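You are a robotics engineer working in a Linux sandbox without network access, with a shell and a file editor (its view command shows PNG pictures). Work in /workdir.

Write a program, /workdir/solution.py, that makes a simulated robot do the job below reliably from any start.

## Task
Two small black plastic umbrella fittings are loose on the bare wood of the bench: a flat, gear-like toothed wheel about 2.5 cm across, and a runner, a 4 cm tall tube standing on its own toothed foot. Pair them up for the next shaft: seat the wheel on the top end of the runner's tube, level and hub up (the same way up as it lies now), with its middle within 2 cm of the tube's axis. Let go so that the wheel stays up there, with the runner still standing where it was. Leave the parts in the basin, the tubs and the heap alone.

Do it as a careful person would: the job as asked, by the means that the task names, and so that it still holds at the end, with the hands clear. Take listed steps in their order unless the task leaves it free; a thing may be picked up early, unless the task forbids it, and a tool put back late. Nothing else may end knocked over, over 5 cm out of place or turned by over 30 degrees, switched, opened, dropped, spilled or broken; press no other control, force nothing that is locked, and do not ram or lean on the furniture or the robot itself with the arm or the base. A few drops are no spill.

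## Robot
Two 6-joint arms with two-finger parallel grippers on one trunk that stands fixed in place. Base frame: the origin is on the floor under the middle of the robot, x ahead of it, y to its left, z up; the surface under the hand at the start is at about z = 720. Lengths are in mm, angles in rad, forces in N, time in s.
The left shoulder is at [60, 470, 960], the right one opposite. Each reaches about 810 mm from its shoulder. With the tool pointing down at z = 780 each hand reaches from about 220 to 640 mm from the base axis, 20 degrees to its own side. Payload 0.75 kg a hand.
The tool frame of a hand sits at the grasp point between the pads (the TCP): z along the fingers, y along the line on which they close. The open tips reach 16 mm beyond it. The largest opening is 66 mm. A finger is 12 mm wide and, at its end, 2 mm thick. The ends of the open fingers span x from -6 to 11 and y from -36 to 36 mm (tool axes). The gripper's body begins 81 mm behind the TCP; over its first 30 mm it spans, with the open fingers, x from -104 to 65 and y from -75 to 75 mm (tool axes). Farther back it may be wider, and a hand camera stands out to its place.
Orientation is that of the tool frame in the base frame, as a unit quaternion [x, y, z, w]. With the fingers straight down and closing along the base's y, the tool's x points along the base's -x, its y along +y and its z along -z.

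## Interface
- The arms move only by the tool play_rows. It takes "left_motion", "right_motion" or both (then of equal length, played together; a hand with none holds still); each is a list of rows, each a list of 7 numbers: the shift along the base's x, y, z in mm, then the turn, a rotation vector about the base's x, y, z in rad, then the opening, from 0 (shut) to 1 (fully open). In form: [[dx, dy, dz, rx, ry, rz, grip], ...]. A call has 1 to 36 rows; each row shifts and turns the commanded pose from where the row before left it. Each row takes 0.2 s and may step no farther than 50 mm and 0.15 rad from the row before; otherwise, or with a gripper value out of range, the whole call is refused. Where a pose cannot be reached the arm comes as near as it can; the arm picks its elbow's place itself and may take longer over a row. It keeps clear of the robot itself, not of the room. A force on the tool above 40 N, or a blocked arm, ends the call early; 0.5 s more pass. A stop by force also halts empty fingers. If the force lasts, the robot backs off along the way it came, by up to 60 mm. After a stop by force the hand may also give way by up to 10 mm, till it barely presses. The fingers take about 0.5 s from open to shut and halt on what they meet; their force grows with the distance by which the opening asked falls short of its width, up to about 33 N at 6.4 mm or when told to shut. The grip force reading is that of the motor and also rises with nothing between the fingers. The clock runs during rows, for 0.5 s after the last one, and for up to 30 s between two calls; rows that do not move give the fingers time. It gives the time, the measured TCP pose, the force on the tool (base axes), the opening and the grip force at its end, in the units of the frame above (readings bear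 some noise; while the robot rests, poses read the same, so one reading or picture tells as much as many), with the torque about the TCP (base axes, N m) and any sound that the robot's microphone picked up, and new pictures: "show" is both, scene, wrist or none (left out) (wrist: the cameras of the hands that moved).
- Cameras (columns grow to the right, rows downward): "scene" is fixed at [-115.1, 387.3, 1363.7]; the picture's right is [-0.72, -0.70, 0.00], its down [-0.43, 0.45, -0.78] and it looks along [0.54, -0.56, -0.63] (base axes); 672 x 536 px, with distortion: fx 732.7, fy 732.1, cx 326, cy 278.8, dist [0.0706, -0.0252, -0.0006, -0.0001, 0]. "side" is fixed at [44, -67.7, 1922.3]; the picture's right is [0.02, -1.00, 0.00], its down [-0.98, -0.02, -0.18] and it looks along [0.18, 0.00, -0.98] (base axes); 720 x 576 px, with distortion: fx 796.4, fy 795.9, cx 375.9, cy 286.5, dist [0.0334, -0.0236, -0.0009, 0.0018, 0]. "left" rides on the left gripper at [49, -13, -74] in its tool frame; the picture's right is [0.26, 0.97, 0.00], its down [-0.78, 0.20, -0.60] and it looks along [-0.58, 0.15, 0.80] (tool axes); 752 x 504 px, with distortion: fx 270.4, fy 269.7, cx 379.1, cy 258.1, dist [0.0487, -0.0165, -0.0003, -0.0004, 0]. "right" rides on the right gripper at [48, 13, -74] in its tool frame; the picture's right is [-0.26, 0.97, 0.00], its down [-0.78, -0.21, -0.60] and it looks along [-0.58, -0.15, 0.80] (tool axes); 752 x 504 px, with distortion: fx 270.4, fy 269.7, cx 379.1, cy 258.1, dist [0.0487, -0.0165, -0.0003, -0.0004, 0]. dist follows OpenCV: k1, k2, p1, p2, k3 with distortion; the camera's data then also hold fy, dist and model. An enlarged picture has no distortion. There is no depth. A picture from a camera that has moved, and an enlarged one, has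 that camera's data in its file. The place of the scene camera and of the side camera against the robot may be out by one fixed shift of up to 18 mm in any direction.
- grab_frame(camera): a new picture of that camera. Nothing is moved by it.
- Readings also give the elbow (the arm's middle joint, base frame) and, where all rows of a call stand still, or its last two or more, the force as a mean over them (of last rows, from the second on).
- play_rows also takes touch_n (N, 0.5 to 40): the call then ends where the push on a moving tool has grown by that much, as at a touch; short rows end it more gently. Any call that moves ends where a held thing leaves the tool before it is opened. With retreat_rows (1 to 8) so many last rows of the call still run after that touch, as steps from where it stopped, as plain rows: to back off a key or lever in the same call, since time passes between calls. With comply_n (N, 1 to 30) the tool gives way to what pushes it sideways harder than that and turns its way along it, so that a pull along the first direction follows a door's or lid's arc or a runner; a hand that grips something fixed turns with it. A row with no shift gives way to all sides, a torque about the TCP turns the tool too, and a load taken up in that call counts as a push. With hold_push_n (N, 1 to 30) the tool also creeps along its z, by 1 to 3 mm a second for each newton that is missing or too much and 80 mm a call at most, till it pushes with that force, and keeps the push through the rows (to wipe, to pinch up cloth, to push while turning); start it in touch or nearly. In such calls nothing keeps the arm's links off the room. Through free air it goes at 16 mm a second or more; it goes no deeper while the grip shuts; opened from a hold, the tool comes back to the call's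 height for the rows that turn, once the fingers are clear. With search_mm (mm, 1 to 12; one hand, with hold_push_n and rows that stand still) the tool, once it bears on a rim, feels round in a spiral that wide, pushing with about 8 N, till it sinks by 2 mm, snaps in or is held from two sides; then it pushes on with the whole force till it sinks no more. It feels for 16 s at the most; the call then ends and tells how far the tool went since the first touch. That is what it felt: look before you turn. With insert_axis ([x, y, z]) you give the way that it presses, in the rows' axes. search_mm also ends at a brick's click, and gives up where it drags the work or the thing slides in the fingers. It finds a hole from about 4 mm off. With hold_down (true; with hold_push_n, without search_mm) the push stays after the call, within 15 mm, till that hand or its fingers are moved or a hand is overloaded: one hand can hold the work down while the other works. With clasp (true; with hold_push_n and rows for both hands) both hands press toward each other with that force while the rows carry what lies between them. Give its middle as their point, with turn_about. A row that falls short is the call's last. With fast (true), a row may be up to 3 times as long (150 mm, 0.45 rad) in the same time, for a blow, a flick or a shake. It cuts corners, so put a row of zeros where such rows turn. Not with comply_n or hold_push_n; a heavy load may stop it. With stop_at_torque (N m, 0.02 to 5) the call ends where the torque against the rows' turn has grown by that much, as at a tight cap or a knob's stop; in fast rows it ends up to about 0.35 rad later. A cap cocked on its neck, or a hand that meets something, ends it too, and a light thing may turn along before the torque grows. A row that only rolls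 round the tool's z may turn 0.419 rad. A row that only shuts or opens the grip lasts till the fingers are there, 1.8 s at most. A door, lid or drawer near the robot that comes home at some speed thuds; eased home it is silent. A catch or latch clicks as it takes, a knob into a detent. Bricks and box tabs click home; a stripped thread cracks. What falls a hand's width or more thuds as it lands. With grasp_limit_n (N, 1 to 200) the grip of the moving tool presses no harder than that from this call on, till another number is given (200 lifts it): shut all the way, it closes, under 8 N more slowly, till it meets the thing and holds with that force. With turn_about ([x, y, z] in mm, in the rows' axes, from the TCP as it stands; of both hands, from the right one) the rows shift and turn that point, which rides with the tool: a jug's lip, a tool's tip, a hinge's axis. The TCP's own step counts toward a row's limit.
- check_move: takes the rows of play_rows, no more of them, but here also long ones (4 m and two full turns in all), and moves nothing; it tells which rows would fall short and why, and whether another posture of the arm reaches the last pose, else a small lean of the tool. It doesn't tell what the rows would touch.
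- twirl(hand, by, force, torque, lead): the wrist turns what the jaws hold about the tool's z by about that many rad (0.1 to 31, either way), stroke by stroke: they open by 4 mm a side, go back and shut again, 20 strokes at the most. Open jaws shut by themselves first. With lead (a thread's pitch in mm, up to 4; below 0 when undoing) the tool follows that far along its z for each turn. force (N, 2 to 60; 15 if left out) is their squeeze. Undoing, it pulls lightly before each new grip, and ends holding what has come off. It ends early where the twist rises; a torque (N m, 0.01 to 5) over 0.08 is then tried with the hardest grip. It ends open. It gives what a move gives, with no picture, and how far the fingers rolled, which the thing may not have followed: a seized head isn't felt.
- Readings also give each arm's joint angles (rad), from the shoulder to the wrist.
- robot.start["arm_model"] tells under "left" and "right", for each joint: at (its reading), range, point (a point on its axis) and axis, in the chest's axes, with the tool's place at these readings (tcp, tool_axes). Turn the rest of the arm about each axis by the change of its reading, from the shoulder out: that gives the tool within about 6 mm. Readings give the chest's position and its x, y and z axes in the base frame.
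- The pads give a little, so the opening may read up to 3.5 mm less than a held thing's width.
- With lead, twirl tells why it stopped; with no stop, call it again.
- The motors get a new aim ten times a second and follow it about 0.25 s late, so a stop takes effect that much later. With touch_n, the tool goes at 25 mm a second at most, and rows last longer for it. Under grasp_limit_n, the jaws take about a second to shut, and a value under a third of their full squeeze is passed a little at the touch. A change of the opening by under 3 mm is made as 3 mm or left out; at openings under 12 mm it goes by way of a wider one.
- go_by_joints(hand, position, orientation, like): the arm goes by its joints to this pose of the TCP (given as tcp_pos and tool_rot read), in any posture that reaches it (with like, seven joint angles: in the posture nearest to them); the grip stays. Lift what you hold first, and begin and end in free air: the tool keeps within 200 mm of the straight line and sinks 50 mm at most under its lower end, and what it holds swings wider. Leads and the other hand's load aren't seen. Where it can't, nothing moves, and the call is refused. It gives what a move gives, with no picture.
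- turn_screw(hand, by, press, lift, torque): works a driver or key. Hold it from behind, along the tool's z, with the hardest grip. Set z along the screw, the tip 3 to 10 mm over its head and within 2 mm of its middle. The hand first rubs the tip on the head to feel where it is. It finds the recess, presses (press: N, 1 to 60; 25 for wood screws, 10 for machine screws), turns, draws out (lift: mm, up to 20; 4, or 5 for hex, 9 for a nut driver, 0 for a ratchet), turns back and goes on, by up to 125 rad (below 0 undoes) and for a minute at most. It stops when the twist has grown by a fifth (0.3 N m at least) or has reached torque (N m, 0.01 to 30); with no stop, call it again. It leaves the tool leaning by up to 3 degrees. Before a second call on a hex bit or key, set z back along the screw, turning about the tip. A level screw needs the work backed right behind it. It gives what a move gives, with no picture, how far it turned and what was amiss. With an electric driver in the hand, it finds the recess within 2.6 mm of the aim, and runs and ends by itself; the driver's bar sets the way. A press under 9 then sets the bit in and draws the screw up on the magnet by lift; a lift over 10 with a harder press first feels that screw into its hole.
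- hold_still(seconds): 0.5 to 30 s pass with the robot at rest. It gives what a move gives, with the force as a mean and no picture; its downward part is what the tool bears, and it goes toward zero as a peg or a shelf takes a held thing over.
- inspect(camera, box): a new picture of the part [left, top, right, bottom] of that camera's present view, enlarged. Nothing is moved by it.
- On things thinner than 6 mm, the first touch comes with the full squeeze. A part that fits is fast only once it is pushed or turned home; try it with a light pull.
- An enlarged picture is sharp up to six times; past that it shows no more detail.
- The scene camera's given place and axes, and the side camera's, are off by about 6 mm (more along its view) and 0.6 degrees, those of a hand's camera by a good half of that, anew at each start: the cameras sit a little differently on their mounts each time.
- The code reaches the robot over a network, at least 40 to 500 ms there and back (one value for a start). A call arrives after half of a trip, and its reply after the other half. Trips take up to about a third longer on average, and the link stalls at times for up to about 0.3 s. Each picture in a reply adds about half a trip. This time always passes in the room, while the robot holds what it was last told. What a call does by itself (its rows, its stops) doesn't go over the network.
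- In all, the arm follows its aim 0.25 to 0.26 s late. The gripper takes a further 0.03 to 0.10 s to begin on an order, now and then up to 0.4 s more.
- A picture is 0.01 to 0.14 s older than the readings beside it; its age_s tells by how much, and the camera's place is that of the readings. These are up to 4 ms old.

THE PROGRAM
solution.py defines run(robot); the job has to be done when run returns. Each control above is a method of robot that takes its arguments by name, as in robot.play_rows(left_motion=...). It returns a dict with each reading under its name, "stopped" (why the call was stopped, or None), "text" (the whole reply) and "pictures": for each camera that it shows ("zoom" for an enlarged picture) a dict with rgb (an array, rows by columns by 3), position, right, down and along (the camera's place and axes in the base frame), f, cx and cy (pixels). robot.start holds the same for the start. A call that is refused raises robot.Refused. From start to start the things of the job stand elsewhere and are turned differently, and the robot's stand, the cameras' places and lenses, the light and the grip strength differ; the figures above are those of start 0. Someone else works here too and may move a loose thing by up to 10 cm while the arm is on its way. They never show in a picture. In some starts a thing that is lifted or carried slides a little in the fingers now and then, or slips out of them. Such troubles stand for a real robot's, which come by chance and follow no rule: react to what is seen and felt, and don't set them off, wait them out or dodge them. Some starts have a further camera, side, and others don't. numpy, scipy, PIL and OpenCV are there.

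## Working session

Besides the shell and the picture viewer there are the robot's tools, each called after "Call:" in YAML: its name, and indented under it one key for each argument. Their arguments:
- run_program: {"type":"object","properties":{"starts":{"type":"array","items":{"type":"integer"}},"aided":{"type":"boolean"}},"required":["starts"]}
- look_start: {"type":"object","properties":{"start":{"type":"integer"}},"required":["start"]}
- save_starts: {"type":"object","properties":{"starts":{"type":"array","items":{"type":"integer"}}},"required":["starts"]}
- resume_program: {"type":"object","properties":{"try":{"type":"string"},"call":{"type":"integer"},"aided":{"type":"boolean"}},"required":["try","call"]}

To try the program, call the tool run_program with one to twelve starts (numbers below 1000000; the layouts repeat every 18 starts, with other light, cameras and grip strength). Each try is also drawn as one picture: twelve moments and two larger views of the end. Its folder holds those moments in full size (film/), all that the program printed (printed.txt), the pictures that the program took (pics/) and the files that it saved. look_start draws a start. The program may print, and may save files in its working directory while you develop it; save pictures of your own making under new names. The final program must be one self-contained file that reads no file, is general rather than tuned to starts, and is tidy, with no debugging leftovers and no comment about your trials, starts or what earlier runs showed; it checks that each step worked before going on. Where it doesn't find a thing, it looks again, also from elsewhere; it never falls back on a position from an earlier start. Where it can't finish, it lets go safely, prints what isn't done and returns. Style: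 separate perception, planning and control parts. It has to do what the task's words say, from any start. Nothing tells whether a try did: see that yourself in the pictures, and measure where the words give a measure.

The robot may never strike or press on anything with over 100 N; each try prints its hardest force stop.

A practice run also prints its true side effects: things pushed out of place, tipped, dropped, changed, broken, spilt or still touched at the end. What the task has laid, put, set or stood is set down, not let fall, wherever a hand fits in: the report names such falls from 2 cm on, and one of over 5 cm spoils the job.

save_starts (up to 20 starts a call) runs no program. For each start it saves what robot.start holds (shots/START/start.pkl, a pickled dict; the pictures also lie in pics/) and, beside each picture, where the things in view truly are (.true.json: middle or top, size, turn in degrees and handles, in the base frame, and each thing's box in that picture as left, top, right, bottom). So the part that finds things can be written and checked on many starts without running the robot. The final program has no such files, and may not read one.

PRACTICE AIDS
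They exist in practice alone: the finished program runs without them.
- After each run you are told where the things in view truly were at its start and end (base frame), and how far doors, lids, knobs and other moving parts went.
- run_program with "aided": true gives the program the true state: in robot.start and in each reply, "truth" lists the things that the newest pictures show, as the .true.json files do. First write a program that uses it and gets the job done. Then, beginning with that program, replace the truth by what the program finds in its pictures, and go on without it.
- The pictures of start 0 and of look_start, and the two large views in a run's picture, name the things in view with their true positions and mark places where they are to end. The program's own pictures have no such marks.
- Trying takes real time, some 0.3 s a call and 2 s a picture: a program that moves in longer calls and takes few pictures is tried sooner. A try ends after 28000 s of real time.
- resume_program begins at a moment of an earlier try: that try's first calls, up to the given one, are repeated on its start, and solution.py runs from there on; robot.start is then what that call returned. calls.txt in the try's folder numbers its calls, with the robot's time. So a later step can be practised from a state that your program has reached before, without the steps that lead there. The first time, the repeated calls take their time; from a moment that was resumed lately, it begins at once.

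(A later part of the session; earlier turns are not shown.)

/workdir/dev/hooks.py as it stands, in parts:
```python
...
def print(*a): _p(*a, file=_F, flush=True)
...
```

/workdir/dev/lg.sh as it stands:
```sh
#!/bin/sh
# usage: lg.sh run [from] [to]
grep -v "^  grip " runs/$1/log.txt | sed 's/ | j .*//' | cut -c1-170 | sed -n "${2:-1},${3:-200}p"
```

```bash
cd /workdir && dev/lg.sh 015_start39 1 75
```

```text
 sweep left to [380. 420. 940.] n 10 miss [-0.1 -0.4 16.9] [ 0.5  1.9 -0.2]
 sweep right to [ 380. -420.  940.] n 15 miss [-1.8  1.7 15.8] [-0.5  1.8 -0.2]
  [0] find_ runner q 0.55 at [489.6  -7.9 697. ] d [-10.7  -0.4 -23. ] lean 0.4 px/mm 4.1 0.3s
  [1] fit_e wheel q 0.44 at [470.2 -10.2 650.9] d [-19.4  -2.3 -46.1] lean 0.5 px/mm 3.9 0.1s
  [2] find_ runner q 0.29 at [358.  134.7 748.5] d [15.9 -2.9 28.5] lean 0.4 px/mm 3.9 0.3s
  [3] find_ wheel q 0.54 at [327.8 139.9 696.8] d [-14.3   2.3 -23.2] lean 0.1 px/mm 3.7 0.2s
  [4] fit_e runner q 0.29 at [358.  134.7 748.4] d [30.2 -5.2 51.6] lean 0.4 px/mm 3.9 0.1s
plan left tilt 30 cost 0.6 swivel -60 [341.1 137.6 720. ] lean 0 lt 30 [499.1  -6.7 720. ] clutter 0
 sweep left to [349.7 161.4 807.8] n 24 miss [-3.1  4.2 19.7] [ 0.7  0.6 -0.2]
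 calib True [ 2.5  1.6 -3. ] [-0.1  0.1 -0.2]
 grip call 11 t 22.1 [(36.0, 0.0), (66.0, 0.2)]
  [5] fit_e wheel q 0.11 at [336.6 115.  688.7] d [ -4.5 -22.6 -31.3] lean 1.2 px/mm 8.2 0.1s
  [6] find_ wheel q 0.57 at [342.4 145.2 714.5] d [ 1.2  7.6 -5.5] lean 0.8 px/mm 10.2 0.2s
  [7] fit_e runner q 0.24 at [343.4 150.2 720.8] d [1.1 5.  6.4] lean 0.7 px/mm 10.7 0.1s
 move [ -0.   -4.4 -42. ] [-0.2 -1.4  0.2] -> miss [1.6 0.2 1.4] [-0.4 -0.3 -0.4]
  [8] fit_e wheel q 0.55 at [341.3 144.4 716.3] d [ 0.4 -0.2  1.7] lean 0.2 px/mm 10.2 0.1s
 move [ -5.7 -13.8 -30.9] [0.4 0.5 0.4] -> miss [-0.9  0.3 -0.4] [-0.  -0.1 -0.1]
  [9] fit_e wheel q 0.52 at [341.9 144.8 716.8] d [0.4 0.4 0.5] lean 0.1 px/mm 10.6 0.1s
 move [  1.3   0.  -15. ] [0.2 0.2 0.1] -> miss [ 0.9 -0.2 -0.1] [-0.   0.   0.3]
  [10] fit_e wheel q 0.49 at [341.7 144.5 717.5] d [-0.2 -0.2  0.7] lean 0.1 px/mm 10.9 0.1s
 move [-1.1  0.1 -6.8] [-0.1 -0.  -0.3] -> miss [ 1.5 -0.1  2.8] [-0.   0.   0.3]
  [11] fit_e wheel q 0.48 at [342.4 144.6 717.4] d [ 0.6  0.  -0.2] lean 0.0 px/mm 11.0 0.1s
 move [-0.9  0.1 -2.9] [ 0.1 -0.  -0.3] -> miss [ 1.1 -0.1  2.8] [-0.1  0.   0.3]
  [12] fit_e wheel q 0.49 at [342.4 144.7 717.3] d [ 0.   0.1 -0.1] lean 0.0 px/mm 11.0 0.1s
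 move [-1.   0.2 -2.9] [ 0.1  0.  -0.3] -> miss [ 1.5 -0.5  3.1] [-0.1 -0.2 -0. ]
  [13] fit_e wheel q 0.48 at [342.1 144.7 717.4] d [-0.4  0.   0.2] lean 0.1 px/mm 11.0 0.1s
 move [-1.9  0.5 -2.9] [0.1 0.2 0. ] -> miss [ 2.2 -0.6  2.9] [-0.5 -0.3  0.1]
  [14] fit_e wheel q 0.48 at [342.2 144.5 717.4] d [ 0.2 -0.2 -0. ] lean 0.2 px/mm 10.9 0.1s
 move [-2.   0.4 -2.9] [ 0.4  0.2 -0.1] -> miss [ 2.  -0.3  2.8] [-0.1 -0.1  0.2]
  [15] fit_e wheel q 0.48 at [342.3 144.6 717.4] d [ 0.1  0.1 -0. ] lean 0.0 px/mm 11.0 0.1s
 move [-2.   0.5 -2.9] [ 0.2  0.1 -0.2] -> miss [ 2.2 -0.6  2.9] [-0.3 -0.1  0.2]
  [16] fit_e wheel q 0.48 at [342.3 144.6 717.4] d [-0.  -0.1 -0. ] lean 0.2 px/mm 11.0 0.1s
 move [-2.1  0.5 -2.9] [ 0.3  0.3 -0.2] -> miss [ 2.  -0.4  2.9] [-0.2 -0.2  0.5]
  [17] fit_e wheel q 0.49 at [342.3 144.6 717.4] d [0. 0. 0.] lean 0.1 px/mm 11.0 0.1s
 move [-2.1  0.4 -2.9] [ 0.2  0.1 -0.5] -> miss [ 2.2 -0.4  2.9] [-0.2 -0.1  0.4]
  [18] fit_e wheel q 0.48 at [342.4 144.6 717.4] d [0.1 0.  0. ] lean 0.0 px/mm 11.0 0.1s
 move [-2.1  0.5 -2.9] [ 0.1  0.1 -0.4] -> miss [ 2.1 -0.6  2.9] [-0.3 -0.2  0.2]
  [19] fit_e wheel q 0.48 at [342.3 144.6 717.4] d [-0.  0. -0.] lean 0.0 px/mm 11.0 0.1s
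 move [-2.1  0.6 -2.9] [ 0.3  0.2 -0.2] -> miss [ 2.2 -0.5  2.9] [-0.2 -0.3  0.2]
  [20] fit_e wheel q 0.48 at [342.4 144.7 717.4] d [0.1 0.1 0. ] lean 0.1 px/mm 11.0 0.1s
 move [-2.1  0.5 -2.9] [ 0.3  0.3 -0.2] -> miss [ 1.9 -0.6  3. ] [-0.4 -0.2  0.1]
  [21] fit_e wheel q 0.48 at [342.3 144.6 717.5] d [-0.1 -0.1  0.1] lean 0.1 px/mm 11.0 0.1s
 move [-2.   0.6 -2.9] [ 0.3  0.2 -0.1] -> miss [ 2.2 -0.5  2.8] [-0.2 -0.3  0.2]
  [22] fit_e wheel q 0.48 at [342.4 144.8 717.4] d [ 0.1  0.1 -0.1] lean 0.1 px/mm 11.0 0.1s
STOPPED 43 stopped in row 4 (left hand): the force on the tool passed its limit at 41 N (the readings are from after the stop); the commanded pose is now the measured one
Trying again: the left arm was stopped: stopped in row 4 (left hand): the force on the tool passed its limit at 41 N (the readings are from after the stop); the commanded
 move [ 0.   0.  68.5] [-0.  0.  0.] -> miss [ 0.4 -1.3  3.5] [-0.2 -0.2 -0.2]
  [23] find_ runner q 0.20 at [342.2 145.6 712.3] d [-0.8 -3.4 -7.7] lean 1.8 px/mm 4.2 0.3s
  [24] find_ wheel q 0.57 at [341.8 144.4 713.7] d [-1.2 -4.6 -6.3] lean 0.2 px/mm 4.2 0.2s
  [25] fit_e runner q 0.27 at [342.7 148.9 719.6] d [0.9 4.5 5.9] lean 0.8 px/mm 4.4 0.1s
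plan left tilt 30 cost 0.6 swivel -60 [342.1 144.1 713.7] lean 0 lt 30 [499.1  -6.7 720. ] clutter 0
 sweep left to [350.4 168.1 801.5] n 3 miss [-3.4  1.4 11.8] [1.1 1.3 0. ]
 grip call 49 t 73.7 [(36.0, 0.1), (66.0, 0.1)]
  [26] fit_e wheel q 0.56 at [341.3 144.1 715.4] d [-0.8  0.   1.7] lean 0.1 px/mm 10.1 0.1s
 move [ -0.   -9.5 -26.6] [-1.  -1.4 -0. ] -> miss [ -9.1  -0.5 -19.2] [ 1.3  1.4 -1.1]
  [27] fit_e wheel q 0.53 at [341.5 144.1 716.8] d [0.3 0.  1.3] lean 0.1 px/mm 10.6 0.1s
 move [  4.8 -12.8 -15. ] [-1.4 -1.4  1.1] -> miss [ -4.7   0.9 -11.7] [ 1.   0.6 -0.4]
  [28] fit_e wheel q 0.15 at [336.6 128.5 704.8] d [ -4.9 -15.7 -12. ] lean 0.7 px/mm 9.1 0.1s
  [29] find_ wheel q 0.51 at [333.8 143.  717.4] d [-7.7 -1.2  0.6] lean 0.2 px/mm 10.6 0.2s
  [30] fit_e runner q 0.32 at [334.8 147.4 719.3] d [1.  4.4 2. ] lean 0.1 px/mm 11.1 0.1s
 move [0.  0.  3.4] [0. 0. 0.] -> miss [-1.5  1.2 -0.9] [ 0.3  0.1 -0.2]
  [31] fit_e wheel q 0.50 at [333.7 142.7 717. ] d [-0.1 -0.3 -0.4] lean 0.2 px/mm 10.8 0.1s
 move [-1.7 -3.6  1.2] [-1.4 -0.8  0.6] -> miss [-0.5 -1.2  0.4] [-0.1 -0.2 -0.2]
  [32] fit_e wheel q 0.51 at [334.  142.6 717.2] d [ 0.4 -0.1  0.2] lean 0.0 px/mm 10.8 0.1s
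 move [  0.8   1.1 -11.1] [0.1 0.2 0.2] -> miss [-1.5  0.9  3.2] [ 0.1  0.1 -0.1]
  [33] fit_e wheel q 0.49 at [334.3 142.6 717.5] d [ 0.2 -0.   0.4] lean 0.1 px/mm 11.0 0.1s
STOPPED 61 stopped in row 4 (left hand): the force on the tool passed its limit at 40 N (the readings are from after the stop); the commanded pose is now the measured one
Trying again: the left arm was stopped: stopped in row 4 (left hand): the force on the tool passed its limit at 40 N (the readings are from after the stop); the commanded
 move [ 0.   0.  68.3] [0. 0. 0.] -> miss [ 1.2 -1.2  0.6] [-0.1 -0.1 -0.1]
  [34] find_ runner q 0.19 at [334.3 144.4 714.4] d [-0.2 -2.1 -5.6] lean 2.4 px/mm 4.3 0.3s
  [35] find_ wheel q 0.56 at [333.8 142.  714.1] d [-0.8 -4.5 -5.9] lean 0.4 px/mm 4.2 0.2s
  [36] fit_e runner q 0.27 at [334.6 146.1 719.1] d [0.9 4.1 5. ] lean 1.0 px/mm 4.4 0.1s
plan left tilt 30 cost 0.6 swivel -60 [334.3 142.4 714.1] lean 0 lt 30 [499.1  -6.7 720. ] clutter 0
 sweep left to [342.9 166.2 801.9] n 3 miss [-2.7  2.3 11.8] [ 1.2  1.7 -0. ]
 grip call 67 t 100.1 [(36.0, 0.0), (66.0, 0.1)]
```

```bash
cd /workdir && diff dev/src_v013/d_control.py src/d_control.py | head -120; grep -n "def grasp" -A12 dev/src_v013/c_planning.py; grep -n "GRASP\|grip" dev/src_v013/c_planning.py | head -30
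```

```text
155c155
<     def close_in(self, aim, pause_at=0.0):
---
>     def close_in(self, aim, last_height, pause_at=0.0):
164c164
<                 stop = 0.3 * height if height > 10.0 else 0.3
---
>                 stop = 0.3 * height if height > 10.0 else last_height
247,251c247,249
<         for camera in self.lookouts():
<             found = camera.spot(fitting)
<             if found is not None:
<                 return found
<         raise Unfinished(f"the {fitting.name} wasn't found")
---
>         spot = Camera.spot_wheel if fitting is WHEEL else Camera.spot_runner
>         if not any(spot(camera, self.bench) for camera in self.lookouts()):
>             raise Unfinished(f"the {fitting.name} wasn't found")
255,256c253,255
<         bench.runner, _ = self.locate(RUNNER)
<         bench.wheel, bench.clutter = self.locate(WHEEL)
---
>         if bench.runner is None:
>             self.locate(RUNNER)
>         self.locate(WHEEL)
266c265
<         wheel = Pose(bench.wheel)
---
>         wheel = bench.wheel
273c272
<             goal = stance.tool.shifted(wheel.position - bench.wheel)
---
>             goal = grasp(wheel, stance.tool.rotation)
278c277
<         hand.close_in(aim, pause_at=RUNNER.height + 10.0)
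---
>         hand.close_in(aim, last_height=-1.2, pause_at=RUNNER.height + 10.0)
289,293c288
<         if np.linalg.norm(self.bench.runner - wheel) > 170.0:
<             return
<         found = self.hand.camera.spot(RUNNER)
<         if found is not None:
<             self.bench.runner = found[0]
---
>         if np.linalg.norm(self.bench.runner - wheel) < 170.0 and self.hand.camera.spot_runner(self.bench):
312c307
<                 self.bench.runner, _ = self.locate(RUNNER)
---
>                 self.locate(RUNNER)
318c313
<         hand.close_in(aim)
---
>         hand.close_in(aim, last_height=0.3)
331c326
<         stance = plan_relay(hand.linkage, hand.camera.grip, self.linkages, self.bench.runner, places, hand.risen())
---
>         stance = plan_laying(hand.linkage, hand.camera.grip, self.linkages, self.bench.runner, places, hand.risen())
89:def nominal_grip(tilt):
148:def stances(linkage, grip, place, hover, runner=None, clutter=()):
149:    """The workable ways for a hand with this grip to have the wheel level at a place."""
150:    level = Pose(place) @ grip.inverse()
151:    tools = [Pose(place, turn(UP * (swivel - linkage.swivel(level)))) @ grip.inverse() for swivel in SWIVELS]
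156:def seating_stances(linkage, grip, runner):
157:    return stances(linkage, grip, runner + UP * RUNNER.height, SEAT_HOVER_HEIGHT)
197:    """The best stance to take the wheel in, counting what it costs to seat it with that grip."""
200:        grip = nominal_grip(tilt)
201:        onward = tilt_cost(tilt) + least_cost(seating_stances(linkage, grip, bench.runner), RELAY_COST)
203:                   stances(linkage, grip, bench.wheel, HOVER_HEIGHT, bench.runner, bench.wheel + bench.clutter)]
207:def plan_seating(linkage, grip, runner, start):
210:                     for stance in seating_stances(linkage, grip, runner)])
213:def plan_relay(linkage, grip, linkages, runner, places, start):
215:    seater, seating_grip = cheapest([
216:        (tilt_cost(tilt) + least_cost(seating_stances(other, nominal_grip(tilt), runner), 100.0),
217:         (other, nominal_grip(tilt))) for other, tilt in itertools.product(linkages, TILTS)])
220:        onward = least_cost(stances(seater, seating_grip, place, HOVER_HEIGHT, runner), 100.0)
221:        priced += [(stance.cost + onward, stance) for stance in stances(linkage, grip, place, HOVER_HEIGHT, runner)]
```

```bash
cd /workdir && sed -n 85,97p dev/src_v013/c_planning.py; for r in 36 40 44 22 31; do echo == $r; dev/lg.sh 015_start$r 1 400 | grep -v "^  \[" | awk 'NR<=18' | cut -c1-130; done
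```

```text
    """Fingers down, then tipped forward along the heading so that the camera comes underneath."""
    return turn(UP * heading) @ turn((0, np.pi - tilt, 0))


def nominal_grip(tilt):
    """The wheel's pose in the tool's frame when the fingertips have its rim from just over the bench."""
    rotation = tool_rotation(0.0, tilt).T
    inset = 2.5
    height = TIP_CLEARANCE + Fingers.HALF_TIP * np.sin(tilt) + inset * np.cos(tilt)
    return Pose(Fingers.middle - UP * inset - height * rotation[:, 2], rotation)


def hand_boxes():
== 36
 sweep left to [380. 420. 940.] n 14 miss [ 0.  -0.9 17.1] [ 0.5  1.7 -0.1]
 sweep right to [ 380. -420.  940.] n 10 miss [ 0.1  0.4 15.8] [-0.3  1.9 -0. ]
plan left tilt 36 cost 1.2 swivel -75 [240.4  33.8 720. ] lean 0 lt 36 [365.1 -78.8 720. ] clutter 0
 sweep left to [264.6  52.3 807.6] n 30 miss [-0.4  4.1 21.6] [1.  0.3 0.2]
 calib True [-0.2 -0.5 -2.6] [-0.  -0.  -0.4]
 grip call 11 t 20.7 [(35.9, 0.0), (65.9, 0.2)]
 move [-10.4 -10.1 -51.5] [ 0.3 -4.1 -0.1] -> miss [ 1.9 -1.   2.3] [-0.1  0.  -0.1]
 move [-14.4 -11.  -30.3] [2.5 0.5 0.3] -> miss [ 1.1 -0.5 -0.9] [-0.  -0.4 -0.1]
 move [  0.2   0.2 -14.1] [-1.5  0.  -0. ] -> miss [-0.1  0.8 -1. ] [-0.1 -0.1  0. ]
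 move [-0.5 -0.7 -5.3] [-0.  0. -0.] -> miss [-0.3 -1.1  2.8] [ 0.1 -0.1 -0.1]
 move [ 0.2  1.2 -2.8] [-0.1  0.2  0.1] -> miss [-0.2 -0.9  2.8] [-0.3  0.2  0.3]
 move [ 0.1  1.  -2.7] [ 0.3 -0.2 -0.3] -> miss [ 0.  -1.   2.7] [-0.2  0.2  0.2]
 move [ 0.1  1.  -2.7] [ 0.2 -0.2 -0.2] -> miss [-0.1 -1.   2.6] [-0.2  0.2  0.2]
 move [ 0.1  1.  -2.7] [ 0.2 -0.2 -0.2] -> miss [-0.1 -1.   2.7] [-0.2  0.2  0.1]
 move [ 0.   1.  -2.7] [ 0.2 -0.2 -0.1] -> miss [ 0.1 -1.1  2.7] [-0.2  0.   0.2]
 move [ 0.1  1.1 -2.7] [ 0.1 -0.1 -0.2] -> miss [-0.1 -1.1  2.8] [0.  0.  0.1]
 move [ 0.1  1.1 -2.7] [ 0.1 -0.1 -0.1] -> miss [-0.1 -1.1  2.7] [-0.1  0.1  0.1]
 move [ 0.   1.  -2.8] [ 0.1 -0.1 -0.1] -> miss [-0.  -1.1  2.7] [-0.2  0.1  0.2]
== 40
 sweep left to [380. 420. 940.] n 13 miss [-2.4 -1.4 15.8] [ 0.5  2.1 -0.2]
 sweep right to [ 380. -420.  940.] n 11 miss [-1.4 -0.7 16.2] [-0.5  2.1 -0.1]
plan left tilt 30 cost 0.8 swivel -30 [480.6  26.4 720. ] lean 0 lt 30 [445.9 -73.3 720. ] clutter 0
 sweep left to [474.7  51.  807.8] n 19 miss [-3.7  5.6 16.2] [0.7 0.5 0.1]
 calib True [ 5.7  0.2 -4.2] [-0.2  0.   0.3]
 grip call 11 t 18.5 [(37.0, 0.0), (65.9, 0.0)]
 move [ 14.5 -14.6 -38.1] [ 0.5  0.1 -0.2] -> miss [ 0.4 -0.6 -0.8] [ 0.1 -0.6 -0.1]
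 move [  2.8 -12.3 -30.2] [-0.1  0.8  0.1] -> miss [-0.3  1.2  0.1] [ 0.1  0.3 -0.1]
 move [  0.1  -0.6 -14.7] [-0.  -0.3  0.1] -> miss [ 0.   0.4 -0.9] [ 0.2  0.1 -0. ]
 move [-0.5 -0.  -6.8] [-0.2 -0.1  0. ] -> miss [-0.3 -0.2  3.2] [-0.1  0.3 -0.1]
 move [ 0.7 -0.3 -3.1] [-0.  -0.4  0.1] -> miss [ 1.9 -0.5  3. ] [-0.4 -0.1 -0. ]
 move [-1.5  0.4 -3. ] [0.4 0.2 0. ] -> miss [ 1.4 -0.5  3.1] [-0.3  0.   0.2]
 move [-1.4  0.5 -3.1] [ 0.3 -0.  -0.2] -> miss [ 1.8 -0.5  2.9] [-0.3 -0.   0.2]
 move [-1.7  0.5 -3. ] [ 0.4  0.1 -0.2] -> miss [ 1.5 -0.5  3. ] [-0.4 -0.4  0.1]
 move [-1.6  0.4 -2.9] [ 0.4  0.3 -0.1] -> miss [ 1.5 -0.4  2.9] [-0.2 -0.1 -0.1]
 move [-1.4  0.5 -2.9] [0.2 0.3 0.1] -> miss [ 1.5 -0.5  2.8] [-0.3 -0.4  0.1]
 move [-1.5  0.4 -2.9] [ 0.4  0.3 -0.1] -> miss [ 1.5 -0.4  3. ] [-0.1 -0.2 -0. ]
 move [-1.5  0.5 -2.9] [0.2 0.3 0. ] -> miss [ 1.5 -0.4  2.9] [-0.3 -0.4  0.1]
== 44
 sweep left to [380. 420. 940.] n 11 miss [-0.6  0.  14.5] [0.5 1.7 0. ]
 sweep right to [ 380. -420.  940.] n 13 miss [-1.5  0.9 17.9] [-0.5  1.9 -0.1]
plan left tilt 18 cost 0.1 swivel 30 [405.   46.4 720. ] lean 0 lt 18 [349.3 -43.8 720. ] clutter 0
 sweep left to [391.5  51.5 807.7] n 18 miss [-2.8  4.9 17.9] [1.  1.  0.1]
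 calib True [ 0.9 -1.8 -3.5] [-0.1 -0.1 -0.2]
 grip call 11 t 16.8 [(36.5, 0.1), (66.0, 0.1)]
 move [  3.4 -13.2 -34.6] [-3.7 -1.   0.1] -> miss [1.2 0.  0.8] [-0.2 -0.3  0. ]
 move [  6.   -2.5 -30.7] [ 0.2  0.4 -0.1] -> miss [ 0.3  2.4 -1.3] [ 0.4  0.  -0.2]
 move [ -0.8  -2.4 -11.7] [-0.6  0.4  0.2] -> miss [ 0.1 -0.6  0.2] [-0.2 -0.  -0.1]
 move [ 0.2  0.6 -9.7] [-0.1 -0.2  0.1] -> miss [-0.1 -1.   3.1] [-0.   0.1 -0.1]
 move [ 0.2  0.8 -3.1] [ 0.2 -0.1  0.1] -> miss [-0.3 -0.8  3.1] [-0.2  0.1 -0.1]
 move [ 0.3  0.9 -3.1] [ 0.2 -0.2  0.1] -> miss [-0.2 -1.   3. ] [-0.2  0.2 -0.1]
 move [ 0.3  1.  -3.1] [ 0.3 -0.2  0.1] -> miss [-0.4 -2.2  3.2] [-0.2 -0.4 -0.1]
 move [ 0.1  2.  -3.1] [-0.   0.5  0.1] -> miss [ 0.  -2.2  3.1] [-0.1 -0.3 -0.6]
 move [-0.1  2.1 -3.1] [0.2 0.4 0.6] -> miss [ 0.2 -2.2  2.9] [-0.3 -0.  -0. ]
 move [0.  0.  3.7] [0. 0. 0.] -> miss [ 0.9  0.8 -2. ] [ 0.2 -0.   0.1]
 move [-0.9  1.9 -4.2] [ 0.  -0.  -0.1] -> miss [ 2.2 -1.6  2.6] [-0.3 -0.1  0.5]
 move [0.  0.  3.9] [ 0.  0. -0.] -> miss [ 0.4 -0.4 -1.3] [-0.1 -0.1 -0.1]
== 22
 sweep left to [380. 420. 940.] n 14 miss [-2.3 -1.6 16.2] [0.2 1.9 0.2]
 sweep right to [ 380. -420.  940.] n 11 miss [ 0.4  1.3 17.1] [-0.6  1.6 -0.1]
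plan left tilt 30 cost 1.0 swivel -30 [488.9  23.4 720. ] lean 0 lt 30 [454.  -76.4 720. ] clutter 0
 sweep left to [482.8  48.  807.8] n 19 miss [-1.9  3.5 18.8] [0.7 0.6 0.2]
 calib True [ 3.5 -6.9 -2.5] [-0.   0.1 -0.3]
 grip call 11 t 21.7 [(36.1, 0.1), (66.0, 0.1)]
 move [  5.2  -8.  -40.4] [ 0.7 -0.  -0. ] -> miss [0.2 0.5 1.3] [-0.2 -0.  -0.3]
 move [  3.1 -13.9 -31.3] [-0.1  0.1  0.3] -> miss [-0.5  0.1 -1.4] [ 0.2 -0.1 -0.2]
 move [  0.5   0.5 -14.4] [-0.2  0.1  0.2] -> miss [ 1.5 -1.9  2.6] [-0.2 -0.2  0.2]
 move [-1.9  1.9 -2.5] [ 0.3  0.3 -0.2] -> miss [-0.5  0.4 -1.5] [ 0.2 -0.   0.2]
 move [ 0.6 -0.7 -5.7] [-0.3 -0.1 -0.2] -> miss [ 1.6 -0.7  2.8] [-0.2 -0.1  0.2]
 move [-1.5  1.  -2.8] [ 0.3  0.2 -0.2] -> miss [ 1.1 -0.7  2.8] [-0.1 -0.2  0.1]
 move [-1.   0.7 -2.7] [ 0.   0.1 -0.1] -> miss [ 1.3 -0.6  2.6] [-0.3  0.1 -0.2]
 move [-1.2  0.6 -2.7] [ 0.3 -0.   0.2] -> miss [ 1.3 -0.7  2.6] [-0.2 -0.  -0.1]
 move [-1.2  0.7 -2.7] [0.2 0.  0.1] -> miss [ 1.7 -0.7  2.8] [-0.2 -0.2  0.5]
 grip call 34 t 52.8 [(23.1, 17.1), (66.0, 0.1)]
 move [ 0.   0.  69.3] [0. 0. 0.] -> miss [-0.8  0.9 -9.5] [ 0.9  0.5 -0.1]
 sweep left to [454.2 -73.  805.1] n 7 miss [-0.5  3.8 15.8] [ 0.7  0.7 -0. ]
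== 31
 sweep left to [380. 420. 940.] n 15 miss [-0.9  0.6 16.4] [0.3 1.7 0.2]
 sweep right to [ 380. -420.  940.] n 11 miss [ 0.6  1.3 16.7] [-0.5  1.6  0.2]
plan left tilt 30 cost 0.3 swivel 45 [495.5 115.8 720. ] lean 0 lt 30 [ 363.7 -136.6  720. ] clutter 38
 sweep left to [470.3 113.2 807.8] n 17 miss [-3.7  4.5 18.2] [0.8 0.7 0.2]
 calib True [-0.4 -6.2 -3. ] [-0.   0.  -0.2]
 grip call 11 t 16.4 [(35.6, 0.1), (66.0, 0.1)]
 move [ 21.7   9.7 -37.9] [-2.3 -0.3 -0.3] -> miss [ 0.1 -0.7 -0.7] [-0.1 -0.3  0.1]
Trying again: the wheel isn't where it was.
 move [ 0.  0. 18.] [-0. -0.  0.] -> miss [0.  0.2 1. ] [0.1 0.1 0.1]
plan left tilt 30 cost 0.6 swivel -60 [469.9 207.7 716.2] lean 0 lt 30 [ 363.7 -136.6  720. ] clutter 0
 sweep left to [471. 233. 804.] n 22 miss [-5.5  0.9 20.5] [0.6 0.9 0.2]
 grip call 20 t 28.6 [(35.6, 0.1), (66.0, 0.0)]
 move [  9.3 -12.9 -36.4] [ 1.4 -1.1 -0.2] -> miss [ 0.6 -0.5  2.1] [-0.4 -0.2 -0.1]
 move [ -2.8 -13.6 -31.7] [ 0.2 -0.2  0.1] -> miss [0.1 0.  0.6] [ 0.  -0.6 -0.1]
 move [ -0.6   0.8 -16.1] [-0.   0.7  0.1] -> miss [ 0.6  0.6 -0.1] [ 0.1 -0.5  0.2]
 move [-0.8 -0.6 -7.9] [-0.   0.5 -0.2] -> miss [1.5 0.7 3.3] [-0.   0.1  0. ]
 move [-0.9 -0.8 -3.2] [ 0.  -0.1 -0. ] -> miss [1.1 0.6 3.1] [-0.2  0.1  0. ]
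 move [-1.  -0.7 -3.2] [ 0.2 -0.1 -0. ] -> miss [1.  0.8 3.2] [-0.2  0.1  0.1]
```

```bash
cd /workdir && grep -n TIP_CLEARANCE dev/src_v013/*.py | head -2; dev/lg.sh 015_start31 1 900 | tail -42; python3 - <<'E'
import re,glob,numpy as np
B=[];P=[]
for f in glob.glob('runs/01[23]_*/log.txt'):
    for l in open(f):
        m=re.search(r' b \[(.*?)\] p \[(.*?)\]',l)
        if m: B.append(list(map(int,m.group(1).split()))); P.append(list(map(int,m.group(2).split())))
B=np.array(B);print(len(B));print(np.percentile(B,[0,1,10,50,90,99,100],axis=0))
E
```

```text
dev/src_v013/c_planning.py:6:TIP_CLEARANCE = 1.2
dev/src_v013/c_planning.py:93:    height = TIP_CLEARANCE + Fingers.HALF_TIP * np.sin(tilt) + inset * np.cos(tilt)
  [227] find_ wheel q 0.08 at [290.9  28.3 819. ] d [-12.1  -7.8  99. ] lean 0.1 px/mm 4.2 0.2s
  [228] _ff wheel q 0.00 at [303.1  36.1 720. ] d [0. 0. 0.] lean 0.0 px/mm 3.9 2.2s
  [229] find_ runner q 0.05 at [ 420.7 -381.1  977.7] d [-110.5   85.3  257.7] lean 0.1 px/mm 4.9 0.3s
  [230] find_ wheel q 0.14 at [ 665.  -627.8  278.9] d [ 133.8 -161.3 -441.1] lean 0.6 px/mm 2.8 0.2s
  [231] _ff wheel q 0.00 at [ 531.2 -466.4  720. ] d [0. 0. 0.] lean 0.0 px/mm 3.8 2.7s
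 sweep left to [380. 420. 940.] n 18 miss [ 0.1 -1.4 16.5] [ 0.2  1.6 -0.1]
 sweep right to [ 320. -230.  870.] n 11 miss [-3.3 -3.5 20.6] [-1.2  1.  -0.3]
  [232] find_ runner q 0.51 at [ 371.3 -115.1  707.1] d [  3.6   6.2 -12.9] lean 2.7 px/mm 4.6 0.3s
  [233] find_ wheel q 0.08 at [401.  -99.1 655.2] d [ 33.2  22.2 -64.8] lean 1.8 px/mm 3.8 0.2s
  [234] _ff wheel q 0.00 at [ 367.7 -121.3  720. ] d [0. 0. 0.] lean 0.0 px/mm 4.8 2.5s
  [235] find_ runner q 0.00 at [ 616.1 -475.6  720. ] d [0. 0. 0.] lean 0.0 px/mm 4.7 0.1s
  [236] find_ wheel q 0.00 at [ 616.1 -475.6  720. ] d [0. 0. 0.] lean 0.0 px/mm 4.7 0.1s
  [237] _ff wheel q 0.00 at [ 616.1 -475.6  720. ] d [0. 0. 0.] lean 0.0 px/mm 4.7 0.9s
  [238] find_ runner q 0.00 at [ 576.  -455.7  720. ] d [0. 0. 0.] lean 0.0 px/mm 4.7 0.1s
  [239] find_ wheel q 0.24 at [ 684.9 -512.8  650.4] d [108.9 -57.1 -69.6] lean 2.5 px/mm 3.5 0.2s
  [240] _ff wheel q 0.00 at [ 576.  -455.7  720. ] d [0. 0. 0.] lean 0.0 px/mm 4.7 1.5s
  [241] find_ runner q 0.27 at [ 354.1 -135.3  752.9] d [32.9 10.1 32.9] lean 3.6 px/mm 5.2 0.3s
  [242] find_ wheel q 0.13 at [330.  -97.  644.6] d [  8.8  48.4 -75.4] lean 3.8 px/mm 3.8 0.2s
  [243] _ff wheel q 0.00 at [ 321.2 -145.4  720. ] d [0. 0. 0.] lean 0.0 px/mm 5.0 2.6s
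  [244] find_ runner q 0.52 at [ 364.1 -135.3  721.9] d [0.9 3.4 1.9] lean 0.4 px/mm 4.9 0.3s
  [245] find_ wheel q 0.08 at [ 325.7 -295.1  508.7] d [ -37.5 -156.4 -211.3] lean 0.0 px/mm 3.8 0.2s
  [246] _ff wheel q 0.00 at [ 363.2 -138.7  720. ] d [0. 0. 0.] lean 0.0 px/mm 4.9 2.5s
  [247] find_ runner q 0.51 at [ 380.9 -113.3  709.2] d [  0.5   0.7 -10.8] lean 0.2 px/mm 3.8 0.3s
  [248] find_ wheel q 0.09 at [ 364.  -109.8  822. ] d [-16.5   4.2 102. ] lean 0.0 px/mm 4.2 0.2s
  [249] _ff wheel q 0.00 at [ 380.4 -114.   720. ] d [0. 0. 0.] lean 0.0 px/mm 3.8 1.1s
  [250] find_ runner q 0.15 at [ 291.1 -294.5  761.8] d [-6.9 11.5 41.8] lean 0.5 px/mm 4.0 0.3s
  [251] find_ wheel q 0.16 at [ 282.7 -277.6  845.7] d [-15.3  28.4 125.7] lean 0.3 px/mm 4.4 0.2s
  [252] _ff wheel q 0.00 at [ 298. -306.  720.] d [0. 0. 0.] lean 0.0 px/mm 3.9 3.1s
  [253] find_ runner q 0.22 at [565.5 285.8 389.7] d [  83.9   67.7 -330.3] lean 0.1 px/mm 3.0 0.3s
  [254] find_ wheel q 0.20 at [545.6 271.8 471.3] d [  64.    53.7 -248.7] lean 0.2 px/mm 3.1 0.2s
  [255] _ff wheel q 0.00 at [481.6 218.1 720. ] d [0. 0. 0.] lean 0.0 px/mm 3.8 3.2s
 sweep right to [ 440. -150.  870.] n 9 miss [-4.2  0.5 19.3] [-1.2  1.   0.1]
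  [256] find_ runner q 0.51 at [ 377.9 -124.7  710.6] d [-1.5  1.  -9.4] lean 0.2 px/mm 5.2 0.3s
  [257] find_ wheel q 0.09 at [ 384.1 -131.4  737.4] d [ 4.7 -5.7 17.4] lean 1.2 px/mm 5.8 0.2s
  [258] _ff wheel q 0.00 at [ 379.4 -125.7  720. ] d [0. 0. 0.] lean 0.0 px/mm 5.4 2.2s
  [259] find_ runner q 0.00 at [ 587.  -430.2  720. ] d [0. 0. 0.] lean 0.0 px/mm 5.1 0.1s
  [260] find_ wheel q 0.22 at [ 664.3 -538.8  617.6] d [  77.3 -108.6 -102.4] lean 3.6 px/mm 3.6 0.2s
  [261] _ff wheel q 0.41 at [ 669.2 -551.6  600.7] d [  82.2 -121.4 -119.3] lean 35.1 px/mm 3.5 1.1s
  [262] fit_e runner q 0.37 at [ 720.4 -617.3  535.6] d [ 51.2 -65.8 -65.1] lean 35.5 px/mm 3.0 0.1s
 sweep right to [ 380. -420.  940.] n 14 miss [ 0.3  2.5 14.6] [-0.5  2.2  0.2]
Not done: the wheel isn't seated on the runner, as neither hand can reach the wheel.
calls 332 time 406.4
316
[[ -6.   -44.   -31.   -11.   -11.   -11.  ]
 [ -5.   -37.85 -30.   -10.    -9.    -9.85]
 [ -3.   -33.   -26.    -4.    -6.    -5.  ]
 [  0.   -26.    -9.     0.     1.     2.  ]
 [  2.   -15.     0.     5.     9.    11.  ]
 [  4.   -10.     3.     8.    12.    17.  ]
 [  4.    -8.    10.     9.    13.    19.  ]]
```

```bash
cd /workdir && grep -n "Trying\|plan\|STOPPED\|sweep\|grip call" runs/015_start31/log.txt | cut -c1-150 | tail -40; ls runs/015_start31 runs/015_start31/pics | head -30
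```

```text
25: sweep left to [471. 233. 804.] n 22 miss [-5.5  0.9 20.5] [0.6 0.9 0.2]
26: grip call 20 t 28.6 [(35.6, 0.1), (66.0, 0.0)]
54:STOPPED 48 stopped in row 4 (left hand): the force on the tool passed its limit at 41 N (the readings are from after the stop); the commanded pose 
55:Trying again: the left arm was stopped: stopped in row 4 (left hand): the force on the tool passed its limit at 41 N (the readings are from after t
60:plan left tilt 30 cost 0.6 swivel 60 [471.9 204.1 716.4] lean 0 lt 30 [ 363.7 -136.6  720. ] clutter 0
61: sweep left to [449.3 192.5 804.2] n 26 miss [-1.5  4.7 19.5] [0.8 0.6 0.1]
62: grip call 54 t 63.4 [(35.6, 0.0), (66.0, 0.0)]
115:Trying again: the hand didn't settle where it was wanted.
120:plan left tilt 30 cost 0.6 swivel -60 [471.8 206.5 716.4] lean 0 lt 30 [ 363.7 -136.6  720. ] clutter 0
122: sweep left to [472.9 231.8 804.2] n 26 miss [-3.4  1.3 19. ] [0.5 0.8 0.1]
123: grip call 108 t 114.6 [(35.6, 0.1), (66.0, 0.2)]
151:STOPPED 136 stopped in row 4 (left hand): the force on the tool passed its limit at 40 N (the readings are from after the stop); the commanded pos
152:Trying again: the left arm was stopped: stopped in row 4 (left hand): the force on the tool passed its limit at 40 N (the readings are from after 
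157:plan left tilt 30 cost 0.6 swivel -60 [472.  204.1 716.5] lean 0 lt 30 [ 363.7 -136.6  720. ] clutter 0
158: sweep left to [473.2 229.4 804.3] n 3 miss [-5.2  0.7  6.8] [ 0.9  2.2 -0.1]
159: grip call 142 t 144.3 [(35.6, 0.0), (66.0, 0.0)]
189:STOPPED 172 stopped in row 3 (left hand): the force on the tool passed its limit at 41 N (the readings are from after the stop); the commanded pos
190:Trying again: the left arm was stopped: stopped in row 3 (left hand): the force on the tool passed its limit at 41 N (the readings are from after 
195:plan left tilt 30 cost 0.6 swivel 60 [472.3 204.3 716.3] lean 0 lt 30 [ 363.7 -136.6  720. ] clutter 0
196: sweep left to [449.8 192.8 804.1] n 26 miss [-3.1  4.9 19.4] [ 0.8  0.6 -0.3]
197: grip call 178 t 179.5 [(36.1, 0.0), (66.0, 0.1)]
225:STOPPED 204 stopped in row 4 (left hand): the force on the tool passed its limit at 40 N (the readings are from after the stop); the commanded pos
226:Trying again: the left arm was stopped: stopped in row 4 (left hand): the force on the tool passed its limit at 40 N (the readings are from after 
231:plan left tilt 30 cost 0.6 swivel -60 [471.8 206.8 716.4] lean 0 lt 30 [ 363.7 -136.6  720. ] clutter 0
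232: sweep left to [473.  232.1 804.2] n 26 miss [-3.9  1.8 19.4] [0.3 0.9 0.2]
233: grip call 210 t 213.2 [(36.1, 0.2), (66.0, 0.0)]
277:STOPPED 254 stopped in row 2 (left hand): the force on the tool passed its limit at 40 N (the readings are from after the stop); the commanded pos
278:Trying again: the left arm was stopped: stopped in row 2 (left hand): the force on the tool passed its limit at 40 N (the readings are from after 
283:plan left tilt 30 cost 0.6 swivel -60 [471.9 203.9 716.3] lean 0 lt 30 [ 363.7 -136.6  720. ] clutter 0
284: sweep left to [473.2 229.2 804.1] n 3 miss [-4.9  1.1  6.7] [0.9 2.1 0.2]
285: grip call 260 t 255.1 [(36.1, 0.1), (66.0, 0.2)]
293:Trying again: the wheel isn't where it was.
313: sweep left to [380. 420. 940.] n 21 miss [-3.6 -0.6 12.1] [ 0.2  2.4 -0.3]
329: sweep left to [320. 230. 870.] n 11 miss [-4.4  4.5 21.6] [0.9 0.8 0.4]
351: sweep left to [440. 150. 870.] n 9 miss [-2.8  1.5 19.2] [ 0.7  0.9 -0.1]
367: sweep left to [330.  40. 870.] n 9 miss [-1.4  4.4 20.6] [1.  0.5 0.3]
386: sweep left to [380. 420. 940.] n 18 miss [ 0.1 -1.4 16.5] [ 0.2  1.6 -0.1]
387: sweep right to [ 320. -230.  870.] n 11 miss [-3.3 -3.5 20.6] [-1.2  1.  -0.3]
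412: sweep right to [ 440. -150.  870.] n 9 miss [-4.2  0.5 19.3] [-1.2  1.   0.1]
420: sweep right to [ 380. -420.  940.] n 14 miss [ 0.3  2.5 14.6] [-0.5  2.2  0.2]
runs/015_start31:
calls.txt
film
film.png
fits.pkl
log.txt
moves.pkl
pics
printed.txt
solution.py

runs/015_start31/pics:
000_left.json
000_left.png
000_right.json
000_right.png
000_scene.json
000_scene.png
000_side.json
000_side.png
006_scene.json
006_scene.png
007_zoom.json
007_zoom.png
008_scene.json
008_scene.png
009_zoom.json
009_zoom.png
012_zoom.json
012_zoom.png
```

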